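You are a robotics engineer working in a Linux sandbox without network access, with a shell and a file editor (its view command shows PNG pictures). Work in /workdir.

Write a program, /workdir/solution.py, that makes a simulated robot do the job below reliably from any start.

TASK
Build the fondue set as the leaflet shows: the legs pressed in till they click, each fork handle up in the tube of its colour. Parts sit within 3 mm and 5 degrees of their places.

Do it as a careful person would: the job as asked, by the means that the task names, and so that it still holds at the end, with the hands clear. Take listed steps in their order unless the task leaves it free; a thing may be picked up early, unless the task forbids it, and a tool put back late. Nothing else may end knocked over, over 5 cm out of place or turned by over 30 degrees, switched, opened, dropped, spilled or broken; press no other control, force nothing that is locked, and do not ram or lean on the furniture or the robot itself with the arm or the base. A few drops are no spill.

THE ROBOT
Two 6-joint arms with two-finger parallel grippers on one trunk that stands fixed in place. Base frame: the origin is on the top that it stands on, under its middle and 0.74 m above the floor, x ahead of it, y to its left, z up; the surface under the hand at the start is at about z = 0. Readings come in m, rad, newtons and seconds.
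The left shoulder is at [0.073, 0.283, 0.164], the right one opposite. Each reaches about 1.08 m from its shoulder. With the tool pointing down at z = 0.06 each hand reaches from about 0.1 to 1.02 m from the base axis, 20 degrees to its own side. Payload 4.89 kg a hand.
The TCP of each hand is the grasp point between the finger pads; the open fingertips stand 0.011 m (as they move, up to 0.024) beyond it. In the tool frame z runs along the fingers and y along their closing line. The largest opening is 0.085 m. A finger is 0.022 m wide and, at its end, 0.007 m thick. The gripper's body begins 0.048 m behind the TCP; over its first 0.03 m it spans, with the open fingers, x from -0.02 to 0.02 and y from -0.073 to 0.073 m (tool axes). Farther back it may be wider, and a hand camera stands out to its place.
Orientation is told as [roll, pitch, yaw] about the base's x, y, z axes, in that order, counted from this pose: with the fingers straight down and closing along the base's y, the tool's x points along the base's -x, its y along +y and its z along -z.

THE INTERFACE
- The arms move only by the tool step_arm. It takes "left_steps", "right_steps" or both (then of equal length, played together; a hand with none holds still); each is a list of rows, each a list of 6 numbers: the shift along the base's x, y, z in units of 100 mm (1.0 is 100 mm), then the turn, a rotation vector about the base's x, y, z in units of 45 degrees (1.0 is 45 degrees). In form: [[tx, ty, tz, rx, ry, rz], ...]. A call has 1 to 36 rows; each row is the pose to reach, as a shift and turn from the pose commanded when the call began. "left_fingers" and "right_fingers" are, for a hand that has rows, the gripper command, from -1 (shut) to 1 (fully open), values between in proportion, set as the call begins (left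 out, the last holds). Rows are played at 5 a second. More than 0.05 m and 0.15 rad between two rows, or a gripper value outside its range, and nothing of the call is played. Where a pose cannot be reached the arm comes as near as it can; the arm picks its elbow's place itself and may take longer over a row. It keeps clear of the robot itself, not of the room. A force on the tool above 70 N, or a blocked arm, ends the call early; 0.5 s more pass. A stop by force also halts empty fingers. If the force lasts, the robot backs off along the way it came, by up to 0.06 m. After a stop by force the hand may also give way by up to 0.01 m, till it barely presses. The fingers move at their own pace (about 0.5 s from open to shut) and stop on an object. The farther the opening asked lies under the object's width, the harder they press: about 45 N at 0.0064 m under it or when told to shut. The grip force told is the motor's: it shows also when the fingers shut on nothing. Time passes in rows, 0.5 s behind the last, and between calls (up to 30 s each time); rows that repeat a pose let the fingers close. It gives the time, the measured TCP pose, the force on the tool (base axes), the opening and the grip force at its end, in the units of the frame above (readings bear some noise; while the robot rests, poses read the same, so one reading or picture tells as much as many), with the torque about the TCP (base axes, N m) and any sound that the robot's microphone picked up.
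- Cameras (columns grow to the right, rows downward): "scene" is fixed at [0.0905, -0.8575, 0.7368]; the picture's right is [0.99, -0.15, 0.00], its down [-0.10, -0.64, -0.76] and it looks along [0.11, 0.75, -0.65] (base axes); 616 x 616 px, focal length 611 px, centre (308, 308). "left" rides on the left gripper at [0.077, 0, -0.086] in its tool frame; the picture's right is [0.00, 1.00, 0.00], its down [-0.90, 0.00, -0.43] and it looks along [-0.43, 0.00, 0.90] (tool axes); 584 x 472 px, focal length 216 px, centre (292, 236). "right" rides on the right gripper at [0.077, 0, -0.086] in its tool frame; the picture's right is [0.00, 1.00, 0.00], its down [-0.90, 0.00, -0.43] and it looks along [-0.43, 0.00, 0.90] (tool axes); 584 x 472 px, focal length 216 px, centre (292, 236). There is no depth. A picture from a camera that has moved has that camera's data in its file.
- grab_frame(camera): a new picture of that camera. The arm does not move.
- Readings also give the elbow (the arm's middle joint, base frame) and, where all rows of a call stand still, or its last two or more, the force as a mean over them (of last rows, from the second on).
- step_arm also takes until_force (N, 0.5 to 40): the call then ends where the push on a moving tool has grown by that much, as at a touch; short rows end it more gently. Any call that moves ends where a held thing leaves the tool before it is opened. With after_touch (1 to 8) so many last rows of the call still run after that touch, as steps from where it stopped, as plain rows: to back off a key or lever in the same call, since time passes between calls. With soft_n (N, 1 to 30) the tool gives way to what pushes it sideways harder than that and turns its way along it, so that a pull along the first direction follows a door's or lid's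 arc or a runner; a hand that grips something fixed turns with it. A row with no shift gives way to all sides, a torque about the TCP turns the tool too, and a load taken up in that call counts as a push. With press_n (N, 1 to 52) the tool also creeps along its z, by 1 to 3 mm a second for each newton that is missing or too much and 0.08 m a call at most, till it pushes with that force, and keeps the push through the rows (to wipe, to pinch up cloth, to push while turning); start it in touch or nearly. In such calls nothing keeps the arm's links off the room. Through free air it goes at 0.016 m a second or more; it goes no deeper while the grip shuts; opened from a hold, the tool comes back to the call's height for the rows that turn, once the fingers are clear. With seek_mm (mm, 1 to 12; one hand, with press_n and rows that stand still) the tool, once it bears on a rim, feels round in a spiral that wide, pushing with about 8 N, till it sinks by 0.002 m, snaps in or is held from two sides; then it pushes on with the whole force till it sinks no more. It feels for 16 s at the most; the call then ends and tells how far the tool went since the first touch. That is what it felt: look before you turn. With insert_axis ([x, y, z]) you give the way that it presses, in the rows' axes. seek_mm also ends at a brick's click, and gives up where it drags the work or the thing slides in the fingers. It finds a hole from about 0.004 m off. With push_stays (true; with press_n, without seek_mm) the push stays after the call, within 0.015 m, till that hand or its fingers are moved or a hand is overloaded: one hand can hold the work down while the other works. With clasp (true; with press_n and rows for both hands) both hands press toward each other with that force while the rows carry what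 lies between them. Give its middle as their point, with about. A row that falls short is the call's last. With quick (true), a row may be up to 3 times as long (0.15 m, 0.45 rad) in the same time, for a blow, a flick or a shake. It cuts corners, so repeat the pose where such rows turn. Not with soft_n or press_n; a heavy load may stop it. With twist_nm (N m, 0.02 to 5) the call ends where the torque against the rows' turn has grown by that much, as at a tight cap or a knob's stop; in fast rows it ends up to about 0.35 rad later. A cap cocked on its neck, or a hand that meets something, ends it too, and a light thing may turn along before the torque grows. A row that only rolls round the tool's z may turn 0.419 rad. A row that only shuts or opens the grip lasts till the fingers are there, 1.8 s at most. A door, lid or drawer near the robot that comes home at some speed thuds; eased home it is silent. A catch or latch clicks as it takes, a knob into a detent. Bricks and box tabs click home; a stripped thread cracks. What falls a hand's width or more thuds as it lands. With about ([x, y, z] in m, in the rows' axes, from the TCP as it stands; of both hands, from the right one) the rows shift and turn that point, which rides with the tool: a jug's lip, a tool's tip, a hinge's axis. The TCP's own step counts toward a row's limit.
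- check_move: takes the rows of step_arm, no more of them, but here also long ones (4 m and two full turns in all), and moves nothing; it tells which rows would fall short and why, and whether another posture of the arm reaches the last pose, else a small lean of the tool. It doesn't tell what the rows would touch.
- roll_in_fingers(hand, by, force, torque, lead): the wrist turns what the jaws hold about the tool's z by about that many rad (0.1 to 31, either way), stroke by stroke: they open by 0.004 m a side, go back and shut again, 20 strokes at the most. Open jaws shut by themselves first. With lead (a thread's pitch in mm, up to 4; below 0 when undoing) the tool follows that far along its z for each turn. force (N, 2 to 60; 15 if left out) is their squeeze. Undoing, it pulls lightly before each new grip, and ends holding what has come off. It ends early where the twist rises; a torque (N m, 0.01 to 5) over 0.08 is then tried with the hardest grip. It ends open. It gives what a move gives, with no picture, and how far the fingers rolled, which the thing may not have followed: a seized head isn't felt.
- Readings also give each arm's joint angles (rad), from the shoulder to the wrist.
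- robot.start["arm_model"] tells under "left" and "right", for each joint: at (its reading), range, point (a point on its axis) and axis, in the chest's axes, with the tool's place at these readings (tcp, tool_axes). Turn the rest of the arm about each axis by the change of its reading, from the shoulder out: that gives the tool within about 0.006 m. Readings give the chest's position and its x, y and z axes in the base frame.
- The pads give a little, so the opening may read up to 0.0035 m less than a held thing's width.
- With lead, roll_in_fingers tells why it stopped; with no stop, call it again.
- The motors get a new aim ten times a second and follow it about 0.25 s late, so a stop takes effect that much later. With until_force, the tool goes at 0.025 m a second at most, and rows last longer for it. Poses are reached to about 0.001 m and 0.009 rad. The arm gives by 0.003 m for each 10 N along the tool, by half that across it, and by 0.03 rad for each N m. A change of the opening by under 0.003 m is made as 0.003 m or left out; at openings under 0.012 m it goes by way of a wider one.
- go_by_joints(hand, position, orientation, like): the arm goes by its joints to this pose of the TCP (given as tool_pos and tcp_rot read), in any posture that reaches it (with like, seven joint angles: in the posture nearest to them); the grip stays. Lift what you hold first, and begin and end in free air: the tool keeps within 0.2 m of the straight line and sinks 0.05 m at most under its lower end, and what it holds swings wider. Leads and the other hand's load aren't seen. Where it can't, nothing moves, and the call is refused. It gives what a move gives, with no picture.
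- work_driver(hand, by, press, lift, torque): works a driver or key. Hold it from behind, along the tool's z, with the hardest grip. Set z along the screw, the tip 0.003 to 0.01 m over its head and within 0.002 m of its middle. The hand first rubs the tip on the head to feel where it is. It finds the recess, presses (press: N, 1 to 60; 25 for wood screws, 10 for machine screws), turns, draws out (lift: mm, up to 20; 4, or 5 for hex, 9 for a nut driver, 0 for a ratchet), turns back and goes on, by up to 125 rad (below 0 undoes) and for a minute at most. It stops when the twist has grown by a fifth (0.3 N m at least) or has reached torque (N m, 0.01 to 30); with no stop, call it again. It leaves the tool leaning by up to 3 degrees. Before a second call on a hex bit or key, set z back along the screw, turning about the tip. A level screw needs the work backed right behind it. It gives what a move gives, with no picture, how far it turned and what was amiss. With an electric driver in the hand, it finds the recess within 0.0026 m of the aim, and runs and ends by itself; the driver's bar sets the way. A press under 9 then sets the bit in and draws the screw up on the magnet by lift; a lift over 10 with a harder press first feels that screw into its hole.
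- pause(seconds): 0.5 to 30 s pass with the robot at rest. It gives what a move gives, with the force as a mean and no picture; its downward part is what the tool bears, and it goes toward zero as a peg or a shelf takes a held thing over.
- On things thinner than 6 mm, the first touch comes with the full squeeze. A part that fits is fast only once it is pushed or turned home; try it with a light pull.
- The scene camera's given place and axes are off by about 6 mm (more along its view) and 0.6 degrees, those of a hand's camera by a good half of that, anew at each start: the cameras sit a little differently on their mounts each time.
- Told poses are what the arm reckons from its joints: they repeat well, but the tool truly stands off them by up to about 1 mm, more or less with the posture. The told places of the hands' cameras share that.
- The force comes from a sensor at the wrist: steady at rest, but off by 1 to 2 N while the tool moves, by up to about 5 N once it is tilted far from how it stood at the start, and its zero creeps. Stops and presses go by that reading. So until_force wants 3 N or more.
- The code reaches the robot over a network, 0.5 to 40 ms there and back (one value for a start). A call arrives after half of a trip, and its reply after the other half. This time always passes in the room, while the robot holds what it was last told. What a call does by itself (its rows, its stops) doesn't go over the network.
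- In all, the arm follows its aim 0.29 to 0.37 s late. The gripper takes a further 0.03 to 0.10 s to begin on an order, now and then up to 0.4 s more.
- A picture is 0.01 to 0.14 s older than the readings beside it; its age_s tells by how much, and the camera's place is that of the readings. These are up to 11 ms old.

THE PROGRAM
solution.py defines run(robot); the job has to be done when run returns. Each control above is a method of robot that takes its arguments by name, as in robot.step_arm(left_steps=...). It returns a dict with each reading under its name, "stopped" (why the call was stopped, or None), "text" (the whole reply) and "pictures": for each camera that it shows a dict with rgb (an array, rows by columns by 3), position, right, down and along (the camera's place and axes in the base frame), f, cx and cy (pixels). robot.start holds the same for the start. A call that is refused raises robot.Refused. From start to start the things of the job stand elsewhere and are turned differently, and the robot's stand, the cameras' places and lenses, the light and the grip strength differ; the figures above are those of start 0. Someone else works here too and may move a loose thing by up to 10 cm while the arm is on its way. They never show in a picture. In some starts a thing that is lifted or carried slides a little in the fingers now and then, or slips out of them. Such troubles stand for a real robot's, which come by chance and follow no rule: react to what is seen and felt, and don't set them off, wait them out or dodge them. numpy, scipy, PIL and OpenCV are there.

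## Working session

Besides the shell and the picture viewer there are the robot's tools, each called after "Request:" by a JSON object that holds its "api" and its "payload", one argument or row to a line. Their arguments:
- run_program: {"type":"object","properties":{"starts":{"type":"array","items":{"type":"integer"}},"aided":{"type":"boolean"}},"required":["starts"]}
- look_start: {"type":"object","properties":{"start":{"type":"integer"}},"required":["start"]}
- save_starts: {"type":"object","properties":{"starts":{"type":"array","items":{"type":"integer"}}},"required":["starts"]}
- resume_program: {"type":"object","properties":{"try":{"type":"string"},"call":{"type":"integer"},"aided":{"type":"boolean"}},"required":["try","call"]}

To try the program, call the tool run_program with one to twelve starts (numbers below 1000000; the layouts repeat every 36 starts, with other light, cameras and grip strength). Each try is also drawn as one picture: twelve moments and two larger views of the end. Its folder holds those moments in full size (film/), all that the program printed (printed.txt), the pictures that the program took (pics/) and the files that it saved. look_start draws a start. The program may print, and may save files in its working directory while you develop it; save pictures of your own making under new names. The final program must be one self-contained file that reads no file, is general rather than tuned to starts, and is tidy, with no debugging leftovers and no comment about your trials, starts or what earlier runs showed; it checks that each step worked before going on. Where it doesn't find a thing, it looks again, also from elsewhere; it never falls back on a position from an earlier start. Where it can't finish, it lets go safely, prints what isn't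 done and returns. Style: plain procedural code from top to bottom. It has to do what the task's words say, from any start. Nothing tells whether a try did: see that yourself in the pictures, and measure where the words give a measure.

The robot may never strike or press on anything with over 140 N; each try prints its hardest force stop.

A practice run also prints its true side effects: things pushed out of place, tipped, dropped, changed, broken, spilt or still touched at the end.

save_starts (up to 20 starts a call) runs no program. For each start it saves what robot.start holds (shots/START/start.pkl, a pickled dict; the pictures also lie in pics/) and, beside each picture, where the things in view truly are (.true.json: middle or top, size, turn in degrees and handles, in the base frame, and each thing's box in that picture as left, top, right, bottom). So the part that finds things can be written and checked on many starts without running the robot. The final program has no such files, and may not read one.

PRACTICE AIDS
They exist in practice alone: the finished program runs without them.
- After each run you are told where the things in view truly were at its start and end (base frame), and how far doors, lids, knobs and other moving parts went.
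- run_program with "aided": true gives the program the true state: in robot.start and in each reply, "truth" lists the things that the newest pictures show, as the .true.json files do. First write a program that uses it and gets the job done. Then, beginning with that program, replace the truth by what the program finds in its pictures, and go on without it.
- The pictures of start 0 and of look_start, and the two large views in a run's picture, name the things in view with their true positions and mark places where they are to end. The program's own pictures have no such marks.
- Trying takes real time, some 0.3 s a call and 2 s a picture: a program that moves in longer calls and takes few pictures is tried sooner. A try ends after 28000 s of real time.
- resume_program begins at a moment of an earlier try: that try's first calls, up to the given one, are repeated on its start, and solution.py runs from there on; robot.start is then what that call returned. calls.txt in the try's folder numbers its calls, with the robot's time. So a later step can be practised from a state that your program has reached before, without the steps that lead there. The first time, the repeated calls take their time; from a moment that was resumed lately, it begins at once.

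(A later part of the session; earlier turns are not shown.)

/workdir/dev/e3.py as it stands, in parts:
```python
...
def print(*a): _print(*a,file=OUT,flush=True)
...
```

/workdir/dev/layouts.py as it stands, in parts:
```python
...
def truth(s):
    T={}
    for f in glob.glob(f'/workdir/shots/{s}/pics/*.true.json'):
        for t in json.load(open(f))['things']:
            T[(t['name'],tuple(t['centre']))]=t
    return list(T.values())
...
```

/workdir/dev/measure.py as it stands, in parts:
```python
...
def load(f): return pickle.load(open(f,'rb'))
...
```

```bash
cd /workdir; cat > dev/show.py <<'E'
import sys,pickle,cv2,numpy as np,glob
a=sys.argv[1].split(':')
run=glob.glob(f'/workdir/runs/{int(a[0]):03d}_*'+(f'start{a[1]}' if len(a)>1 else ''))[0]; L=pickle.load(open(run+'/log.pkl','rb'))
if len(sys.argv)==2: print([f"{i}:{e['tag']}" for i,e in enumerate(L)]); sys.exit()
T=[]
for a in sys.argv[2:]:
    for i,e in enumerate(L):
        if a==str(i) or not a.isdigit() and a in e['tag']:
            im=cv2.imread(run+'/'+e['file'])[:400]; cv2.putText(im,f"{i} {e['tag']}",(4,16),0,.55,(255,0,255),2); T.append(im)
while len(T)%3 and len(T)>3: T.append(T[0]*0)
cv2.imwrite('/tmp/f.jpg',np.vstack([np.hstack(T[i:i+3]) for i in range(0,len(T),3)]))
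E
python dev/show.py 6:1 "red fork"; awk '/===== tin/,/===== crown/' runs/006_start4/notes.txt | cut -c1-330;  awk '/===== cup/,/===== tin/' runs/006_start4/notes.txt | cut -c1-330; python - <<'E'
import pickle
L=pickle.load(open('/workdir/runs/006_start1/log.pkl','rb'))
for i,e in enumerate(L):
    for t in e['truth']:
        if t['name'].startswith('red') or t['name']=='fork rack' and i>48: print(i,e['tag'],t['name'],t['centre'],t['yaw'],t['tilt'])
E
```

```text
===== tin left tilt 0
down    l t=93.8 p=[0.13, 0.0263, 0.0442] F=[0.1, 0.0, 0.8] g=0.0644/0.0 
shut    l t=95.8 p=[0.1299, 0.0263, 0.0443] F=[0.1, -0.5, 0.4] g=0.0467/33.5 
lift    l t=97.1 p=[0.1297, 0.0266, 0.0936] F=[0.7, -0.5, 0.1] g=0.0/25.0 ['stopped in row 4 (left hand): the held thing left the tool; the commanded pose is now the measured one']
   inhand fuel tin [-0.4 -0.6 49.3] tilt 0 SLID
over    l t=101.1 p=[0.3451, 0.065, 0.1344] F=[-0.2, -0.7, 0.5] g=0.0/24.6 
   inhand basalt board [ 0.3  0.1 70.1] tilt 0 SLID
[{'name': 'fuel tin', 'centre': [0.129, 0.027, 0.016], 'size': [0.047, 0.047, 0.032], 'yaw': -143.0, 'tilt': 0, 'foot_top_z': [0.0, 0.032]}]
===== crown left tilt 0
===== cup left tilt 0
down    l t=72.0 p=[0.0572, -0.1808, 0.0317] F=[0.0, -0.2, 0.3] g=0.0704/0.0 
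shut    l t=73.8 p=[0.0572, -0.1811, 0.0319] F=[0.2, 0.2, -0.3] g=0.0553/33.5 
lift    l t=76.0 p=[0.0571, -0.1805, 0.1111] F=[0.0, -0.6, -1.1] g=0.0553/33.5 
   inhand burner cup [0.1 1.2 0.2] tilt 0 
over    l t=79.7 p=[0.3449, 0.0651, 0.123] F=[0.2, -0.5, -1.2] g=0.0547/32.8 
   inhand burner cup [0.2 0.9 3.1] tilt 1 SLID
entry   l t=81.2 p=[0.3452, 0.065, 0.06] F=[-0.1, -0.8, -0.4] g=0.0547/32.4 
touch   l t=83.2 p=[0.3448, 0.0644, 0.0509] F=[0.7, -1.2, -0.4] g=0.0547/33.1 ['stopped in row 7 (left hand): the force on the tool changed ']
   bottom [0.3446 0.0644 0.019 ] target [0.345 0.065 0.016]
open    l t=84.9 p=[0.3454, 0.065, 0.051] F=[0.7, -0.3, 0.2] g=0.0704/0.1 
   truth [('basalt board', [0.345, 0.065, 0.036], [0.0, 0.071], -92.0, 0), ('burner cup', [0.345, 0.065, 0.028], [0.016, 0.04], 70.0, 0)]
===== tin left tilt 0
0 survey red dipping fork [0.31, 0.264, 0.101] -100.0 2
1 survey red dipping fork [0.31, 0.264, 0.101] -100.0 2
2 survey red dipping fork [0.31, 0.264, 0.101] -100.0 2
3 survey red dipping fork [0.31, 0.264, 0.101] -100.0 2
4 survey red dipping fork [0.31, 0.264, 0.101] -100.0 2
5 calib red dipping fork [0.31, 0.264, 0.101] -100.0 2
6 calib red dipping fork [0.31, 0.264, 0.101] -100.0 2
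7 calib red dipping fork [0.31, 0.264, 0.101] -100.0 2
8 calib red dipping fork [0.319, 0.263, 0.101] -101.0 2
9 calib red dipping fork [0.319, 0.263, 0.101] -101.0 2
10 calib red dipping fork [0.319, 0.263, 0.101] -101.0 2
11 pick cup red dipping fork [0.319, 0.263, 0.101] -101.0 2
12 at cup red dipping fork [0.319, 0.263, 0.101] -101.0 2
13 lifted cup red dipping fork [0.319, 0.263, 0.101] -101.0 2
14 over cup red dipping fork [0.319, 0.263, 0.101] -101.0 2
15 after cup red dipping fork [0.319, 0.263, 0.101] -101.0 2
16 pick tin red dipping fork [0.319, 0.263, 0.101] -101.0 2
17 at tin red dipping fork [0.319, 0.263, 0.101] -101.0 2
18 lifted tin red dipping fork [0.319, 0.263, 0.101] -101.0 2
19 over tin red dipping fork [0.319, 0.263, 0.101] -101.0 2
20 after tin red dipping fork [0.319, 0.263, 0.101] -101.0 2
21 pick crown red dipping fork [0.319, 0.263, 0.101] -101.0 2
22 at crown red dipping fork [0.319, 0.263, 0.101] -101.0 2
23 lifted crown red dipping fork [0.319, 0.263, 0.101] -101.0 2
24 over crown red dipping fork [0.319, 0.263, 0.101] -101.0 2
25 after crown red dipping fork [0.319, 0.263, 0.101] -101.0 2
26 pick first leg red dipping fork [0.319, 0.263, 0.101] -101.0 2
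27 at first leg red dipping fork [0.319, 0.263, 0.101] -101.0 2
28 lifted first leg red dipping fork [0.319, 0.263, 0.101] -101.0 2
29 over first leg red dipping fork [0.319, 0.263, 0.101] -101.0 2
30 after first leg red dipping fork [0.319, 0.263, 0.101] -101.0 2
31 pick second leg red dipping fork [0.319, 0.263, 0.101] -101.0 2
32 at second leg red dipping fork [0.319, 0.263, 0.101] -101.0 2
33 lifted second leg red dipping fork [0.319, 0.263, 0.101] -101.0 2
34 over second leg red dipping fork [0.319, 0.263, 0.101] -101.0 2
35 pin red dipping fork [0.319, 0.263, 0.101] -101.0 2
36 after second leg red dipping fork [0.319, 0.263, 0.101] -101.0 2
37 pick third leg red dipping fork [0.319, 0.263, 0.101] -101.0 2
38 at third leg red dipping fork [0.319, 0.263, 0.101] -101.0 2
39 lifted third leg red dipping fork [0.319, 0.263, 0.101] -101.0 2
40 over third leg red dipping fork [0.319, 0.263, 0.101] -101.0 2
41 after third leg red dipping fork [0.319, 0.263, 0.101] -101.0 2
42 pick ring red dipping fork [0.319, 0.263, 0.101] -101.0 2
43 at ring red dipping fork [0.319, 0.263, 0.101] -101.0 2
44 lifted ring red dipping fork [0.319, 0.263, 0.101] -101.0 2
45 over ring red dipping fork [0.319, 0.263, 0.101] -101.0 2
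46 after ring red dipping fork [0.319, 0.263, 0.101] -101.0 2
47 pick pot red dipping fork [0.319, 0.263, 0.101] -101.0 2
48 at pot red dipping fork [0.319, 0.263, 0.101] -101.0 2
49 lifted pot red dipping fork [0.319, 0.263, 0.101] -101.0 2
50 over pot red dipping fork [0.319, 0.263, 0.101] -101.0 2
51 after pot red dipping fork [0.319, 0.263, 0.101] -101.0 2
52 pick red fork red dipping fork [0.319, 0.263, 0.101] -101.0 2
52 pick red fork fork rack [0.235, 0.28, 0.016] -11.0 0
53 at red fork red dipping fork [0.319, 0.263, 0.101] -101.0 2
53 at red fork fork rack [0.235, 0.28, 0.016] -11.0 0
54 lifted red fork red dipping fork [0.33, 0.261, 0.172] -101.0 10
54 lifted red fork fork rack [0.266, 0.274, 0.071] -12.0 12
55 over red fork red dipping fork [0.204, -0.306, 0.184] -162.0 12
55 over red fork fork rack [0.203, -0.243, 0.081] -86.0 14
56 after red fork red dipping fork [0.205, -0.282, 0.178] -156.0 25
56 after red fork fork rack [0.206, -0.24, 0.07] -87.0 22
57 pick green fork red dipping fork [0.205, -0.282, 0.178] -156.0 25
58 at green fork red dipping fork [0.215, -0.279, 0.178] -159.0 25
58 at green fork fork rack [0.206, -0.239, 0.071] -88.0 22
59 lifted green fork red dipping fork [0.352, -0.322, 0.023] -81.0 94
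59 lifted green fork fork rack [0.263, -0.24, 0.028] -89.0 90
60 over green fork red dipping fork [0.352, -0.322, 0.023] -81.0 94
60 over green fork fork rack [0.263, -0.24, 0.028] -89.0 90
61 lost red dipping fork [0.352, -0.322, 0.023] -81.0 94
61 lost fork rack [0.263, -0.24, 0.028] -89.0 90
62 pick blue fork red dipping fork [0.352, -0.322, 0.023] -81.0 94
63 at blue fork red dipping fork [0.352, -0.322, 0.023] -81.0 94
63 at blue fork fork rack [0.263, -0.24, 0.028] -89.0 90
64 lifted blue fork red dipping fork [0.352, -0.322, 0.023] -81.0 94
64 lifted blue fork fork rack [0.263, -0.24, 0.028] -89.0 90
65 over blue fork red dipping fork [0.352, -0.322, 0.023] -81.0 94
65 over blue fork fork rack [0.263, -0.24, 0.028] -89.0 90
66 lost red dipping fork [0.352, -0.322, 0.023] -81.0 94
66 lost fork rack [0.263, -0.24, 0.028] -89.0 90
```

View /tmp/f.jpg

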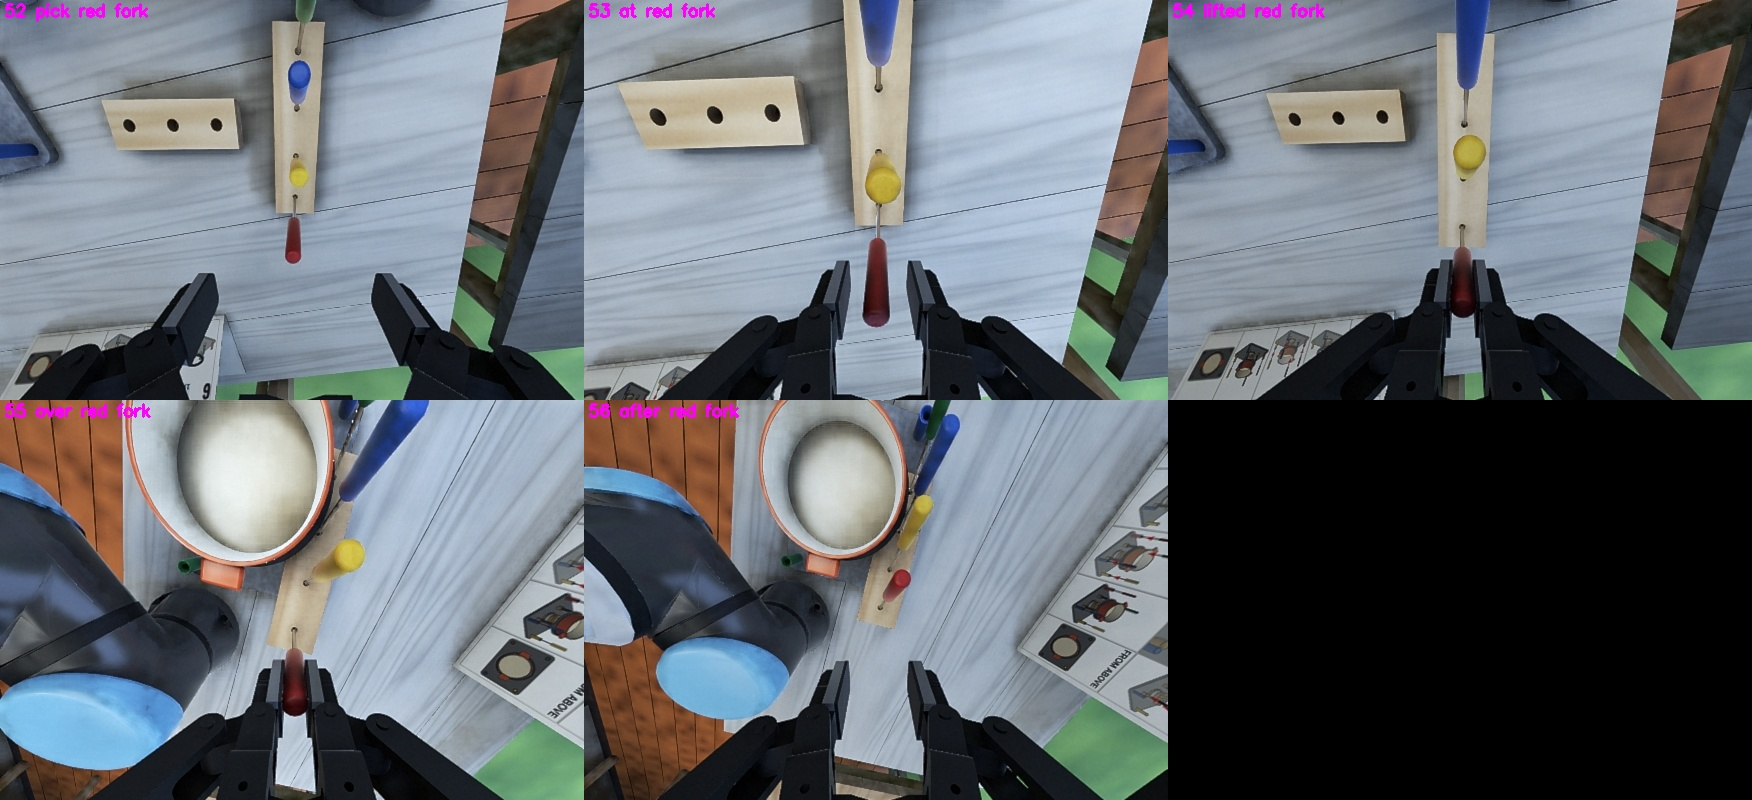

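```bash
cd /workdir
python - <<'E'
import cv2,numpy as np
T=[]
for s in (0,1,2,4,9,13):
    T.append(np.hstack([cv2.imread(f'/workdir/runs/006_start{s}/v00{k}.png')[:330] for k in (0,1,4)]))
cv2.imwrite('/tmp/f.jpg',np.vstack(T),[1,88])
E
cat dev/layouts.py; OPENBLAS_NUM_THREADS=1 python - <<'E'
import sys; sys.path.insert(0,'/workdir/dev')
from layouts import truth
for s in range(20):
    T=truth(s)
    T=T if isinstance(T,list) else list(T.values())
    print(s,' '.join(f"{t['name'].split()[-1][:4]}({t['centre'][0]:.2f},{t['centre'][1]:.2f}"+(f",{t['yaw']:.0f})" if t['name'].split()[-1] in('leaflet','rack','board') else ')') for t in T if t['name'].split()[-1] not in('leg','fork')))
E
```

```text
import json,pickle,glob,os
import numpy as np, cv2
def truth(s):
    T={}
    for f in glob.glob(f'/workdir/shots/{s}/pics/*.true.json'):
        for t in json.load(open(f))['things']:
            T[(t['name'],tuple(t['centre']))]=t
    return list(T.values())
if __name__=='__main__':
  S=sorted(int(x) for x in os.listdir('/workdir/shots'))
  tiles=[]
  for s in S:
    im=np.full((270,440,3),255,np.uint8)
    P=lambda x,y:(int(220-y*280),int(245-x*280))
    d=pickle.load(open(f'/workdir/shots/{s}/start.pkl','rb'))
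    for h in('left','right'):
        b=d['arm_model'][h]['point'][0]
        cv2.circle(im,P(b[0],b[1]),int(.075*280),(200,160,100),-1)
        p=d[h+'_tool_pos']; cv2.drawMarker(im,P(p[0],p[1]),(255,0,255))
    cv2.circle(im,P(0,0),12,(100,100,100),-1)
    for t in truth(s):
        c=t['centre'];z=t['size'];a=np.radians(t['yaw'])
        R=np.array([[np.cos(a),-np.sin(a)],[np.sin(a),np.cos(a)]])
        col={'enamel caquelon':(0,80,255),'flame crown':(0,180,220),'fuel tin':(160,160,0),'burner cup':(150,150,150)}.get(t['name'],(0,0,0))
        if t['name'] in('stand ring','flame crown','fuel tin','burner cup'):
            cv2.circle(im,P(*c[:2]),int(min(z[0],.125)/2*280),col,2);continue
        q=[P(*(np.array(c[:2])+R@np.array([i*z[0]/2,j*z[1]/2]))) for i,j in((1,1),(1,-1),(-1,-1),(-1,1))]
        cv2.polylines(im,[np.array(q)],True,col,1)
        if 'board' in t['name']: cv2.line(im,P(*c[:2]),P(*(np.array(c[:2])+R@[.1,0])),(0,0,255))
    cv2.putText(im,str(s),(5,20),0,.7,(0,0,0),2); cv2.rectangle(im,(0,0),(439,269),(0,0,0))
    tiles.append(im)
    print(s,d['arm_model']['left']['point'][0],d['arm_model']['right']['point'][0],d['chest position'],d['left_joint angles'],d['right_joint angles'],d['left_tcp_rot'],d['right_tcp_rot'],[t['foot_top_z'][0] for t in truth(s) if 'board' in t['name']])
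  while len(tiles)%4: tiles.append(tiles[0]*0)
  cv2.imwrite('/tmp/lay.png',np.vstack([np.hstack(tiles[i:i+4]) for i in range(0,len(tiles),4)]))
0 boar(0.36,-0.02,-90) cup(0.21,-0.42) tin(0.12,0.03) crow(0.11,-0.15) ring(0.44,0.23) caqu(0.38,-0.28) leaf(0.60,-0.13,-86) rack(0.21,0.24,-56) rack(0.39,0.41,17)
1 boar(0.12,-0.19,93) cup(0.37,-0.14) crow(0.46,-0.28) ring(0.37,0.09) caqu(0.39,-0.52) leaf(0.63,-0.14,-92) rack(0.20,0.13,-99) rack(0.23,0.28,-10)
2 boar(0.28,0.20,-175) cup(0.15,-0.18) tin(0.17,0.02) crow(0.12,-0.30) ring(0.44,0.42) caqu(0.37,-0.11) rack(0.41,0.59,-13) leaf(0.63,0.04,-96) rack(0.23,0.45,-82)
3 boar(0.36,-0.03,-9) cup(0.11,-0.28) tin(0.41,-0.20) crow(0.21,-0.44) ring(0.32,0.21) caqu(0.41,-0.36) leaf(0.63,-0.06,-91) rack(0.35,0.41,-31) rack(0.16,0.21,-100)
4 boar(0.34,0.07,-92) cup(0.06,-0.18) tin(0.13,0.03) crow(0.11,-0.28) ring(0.33,0.35) caqu(0.36,-0.19) leaf(0.65,0.17,-87) rack(0.17,0.20,-88) rack(0.36,0.51,-4)
5 boar(0.35,0.15,-84) cup(0.16,0.07) tin(0.16,-0.12) crow(0.16,-0.23) ring(0.38,0.41) caqu(0.36,-0.20) leaf(0.61,0.20,-82)
6 boar(0.24,0.03,101) cup(0.45,-0.06) tin(0.36,-0.39) crow(0.25,-0.40) ring(0.44,0.28) caqu(0.39,-0.23) rack(0.41,0.46,-16) leaf(0.66,0.07,-92)
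7 boar(0.35,-0.03,164) tin(0.37,-0.45) ring(0.38,0.24) caqu(0.42,-0.29) leaf(0.65,-0.04,-90) rack(0.31,0.40,-17)
8 boar(0.35,0.10,180) cup(0.13,-0.03) tin(0.32,-0.28) crow(0.06,-0.27) ring(0.34,0.33) caqu(0.39,-0.11) leaf(0.64,0.09,-86)
9 boar(0.21,-0.12,167) cup(0.44,-0.15) tin(0.19,-0.34) crow(0.26,-0.45) ring(0.38,0.16) caqu(0.46,-0.42) rack(0.40,0.34,-14) leaf(0.65,-0.00,-88)
10 boar(0.39,0.07,-108) tin(0.23,-0.19) crow(0.24,-0.30) ring(0.41,0.32) caqu(0.42,-0.20) leaf(0.65,0.11,-91) rack(0.18,0.26,-59)
11 boar(0.23,-0.06,-11) cup(0.24,-0.47) tin(0.46,-0.06) crow(0.15,-0.28) ring(0.33,0.20) caqu(0.31,-0.35) leaf(0.65,-0.05,-94) rack(0.41,0.41,38)
12 boar(0.32,0.17,2) cup(0.31,-0.21) tin(0.28,-0.10) crow(0.08,-0.08) ring(0.42,0.40) caqu(0.43,-0.06) leaf(0.65,0.23,-88) rack(0.25,0.58,13) rack(0.21,0.40,-83)
13 boar(0.26,-0.05,90) cup(0.45,0.00) tin(0.20,-0.52) crow(0.14,-0.31) ring(0.43,0.20) caqu(0.38,-0.35) leaf(0.63,-0.10,-90) rack(0.33,0.39,-26)
14 boar(0.35,0.16,101) cup(0.26,-0.15) tin(0.40,-0.27) crow(0.16,0.09) ring(0.45,0.43) caqu(0.41,-0.09) rack(0.20,0.40,-92) rack(0.24,0.58,-9) leaf(0.62,0.08,-91)
15 boar(0.38,-0.15,-77) cup(0.19,-0.21) tin(0.20,-0.08) crow(0.11,-0.25) ring(0.39,0.11) caqu(0.18,-0.60) leaf(0.62,-0.10,-89) rack(0.38,0.30,-24)
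16 boar(0.34,-0.09,-86) cup(0.21,-0.30) tin(0.20,-0.50) crow(0.19,-0.15) ring(0.41,0.16) caqu(0.40,-0.37) leaf(0.65,-0.16,-88) rack(0.34,0.35,23)
17 boar(0.38,-0.03,170) cup(0.32,-0.34) tin(0.12,-0.06) crow(0.34,-0.21) ring(0.40,0.22) leaf(0.66,-0.06,-89) rack(0.35,0.38,14)
18 boar(0.37,-0.01,-176) cup(0.22,-0.18) tin(0.22,-0.29) crow(0.25,-0.41) ring(0.35,0.22) caqu(0.38,-0.26) leaf(0.65,-0.03,-92) rack(0.37,0.40,-2)
19 boar(0.31,-0.04,-18) cup(0.28,-0.53) tin(0.20,-0.28) crow(0.10,-0.23) ring(0.36,0.18) caqu(0.45,-0.39) leaf(0.65,-0.02,-90) rack(0.34,0.37,-5)
```

View /tmp/f.jpg

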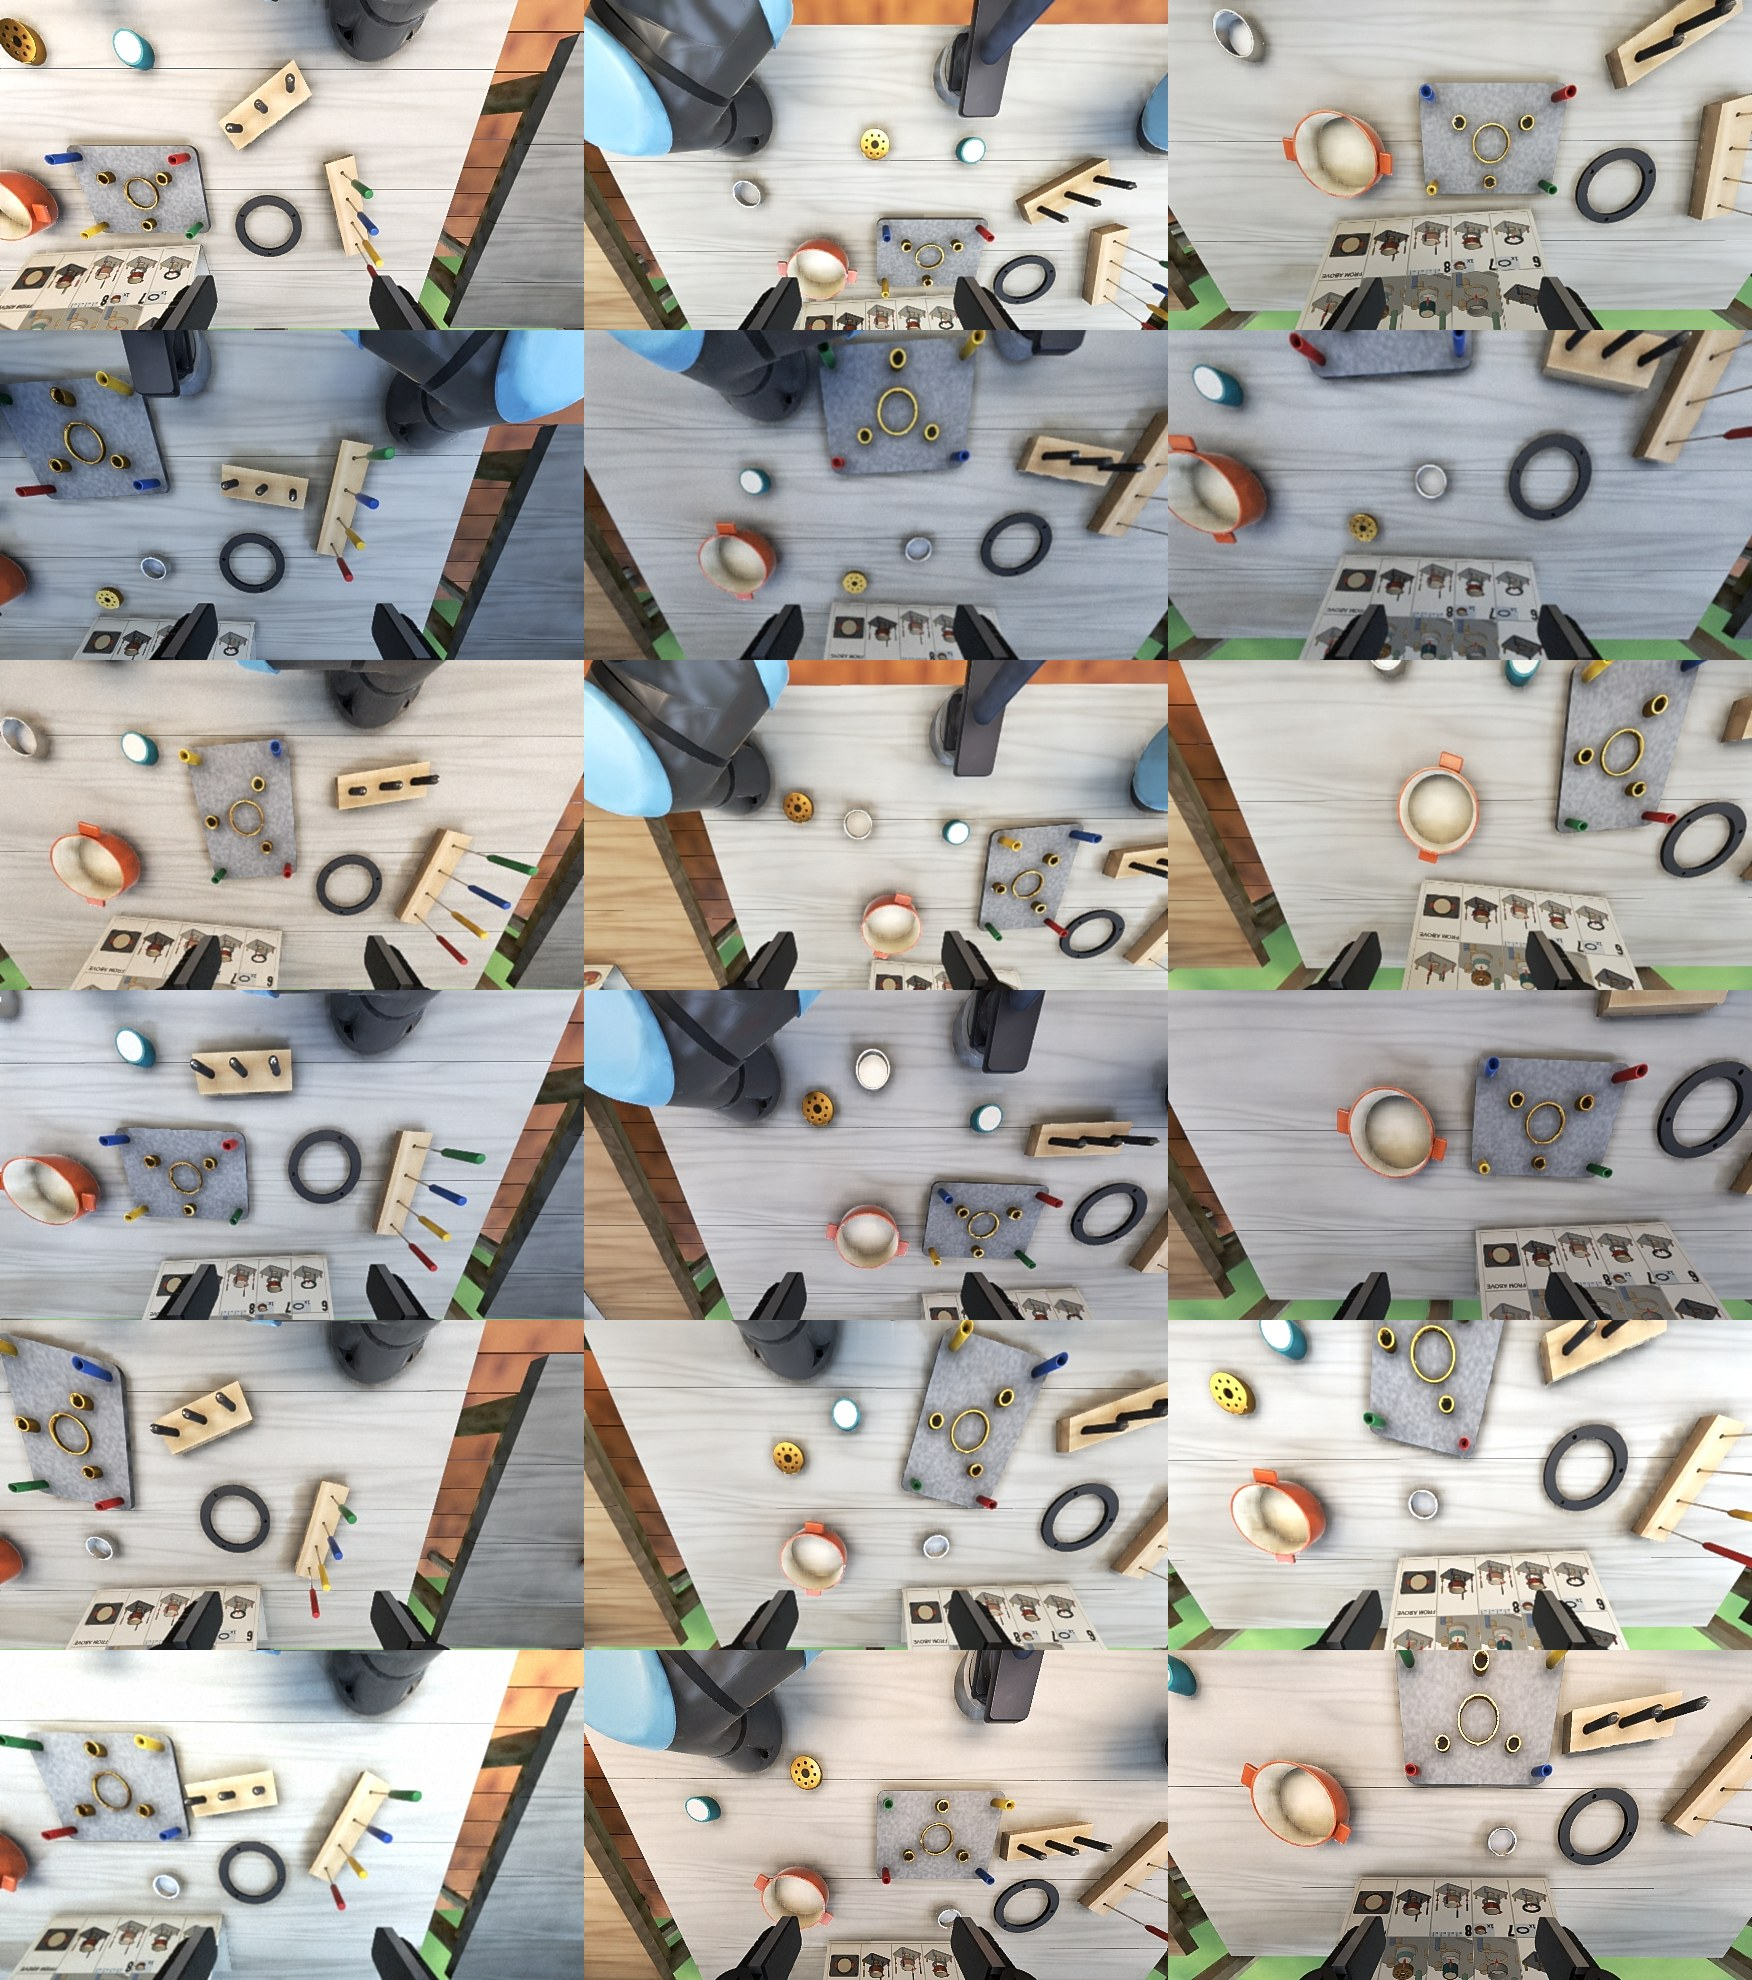

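```bash
cd /workdir; cat > dev/crops.py <<'E'
import sys,pickle,cv2,numpy as np,glob
# crops.py cols x0 x1 y0 y1 zoom run:start:tag ...
cols,x0,x1,y0,y1=map(int,sys.argv[1:6]); z=float(sys.argv[6]); T=[]
for a in sys.argv[7:]:
    r,s,tag=a.split(':')
    for run in sorted(glob.glob(f'/workdir/runs/{int(r):03d}_start{s}')):
        L=pickle.load(open(run+'/log.pkl','rb'))
        for i,e in enumerate(L):
            if tag==str(i) or not tag.isdigit() and tag in e['tag']:
                im=cv2.resize(cv2.imread(run+'/'+e['file'])[y0:y1,x0:x1],None,fx=z,fy=z,interpolation=cv2.INTER_CUBIC); cv2.putText(im,f"{run.split('start')[-1]}:{i} {e['tag']}",(4,16),0,.5,(255,0,255),1); T.append(im)
while len(T)%cols and len(T)>cols: T.append(T[0]*0)
cv2.imwrite('/tmp/f.jpg',np.vstack([np.hstack(T[i:i+cols]) for i in range(0,len(T),cols)]),[1,90])
E
python dev/crops.py 5 192 392 150 350 1.8 6:0:cup 6:13:cup 6:9:tin 6:13:crown
```

```text
(no output)
```

View /tmp/f.jpg

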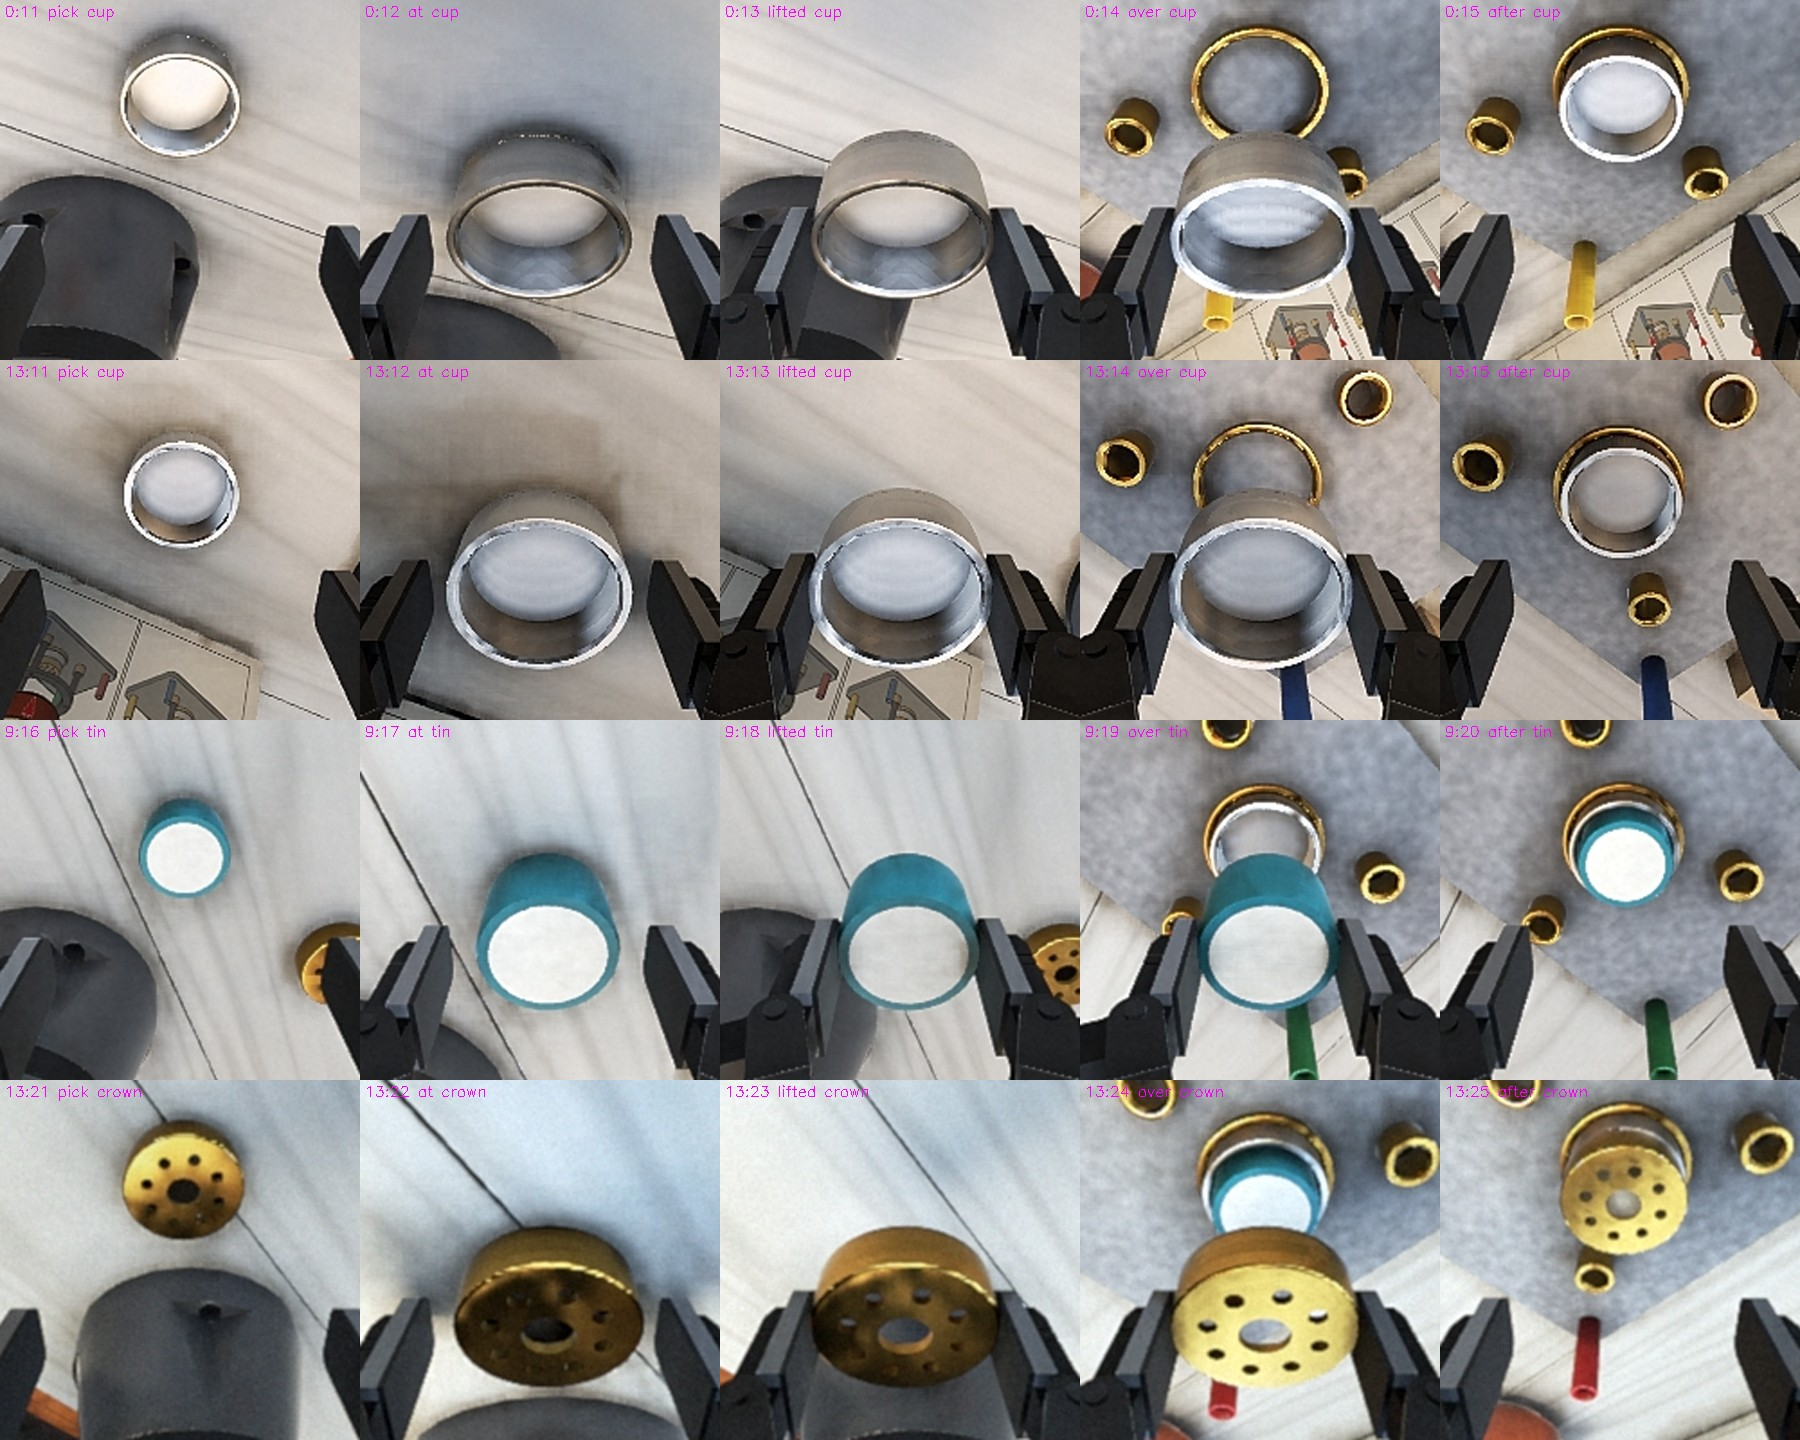

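```bash
cd /workdir; python dev/crops.py 5 112 472 80 380 1.0 "6:0:first leg" "6:13:third leg" 6:9:ring 6:13:pot "6:2:blue fork" "6:9:yellow fork"
```

```text
(no output)
```

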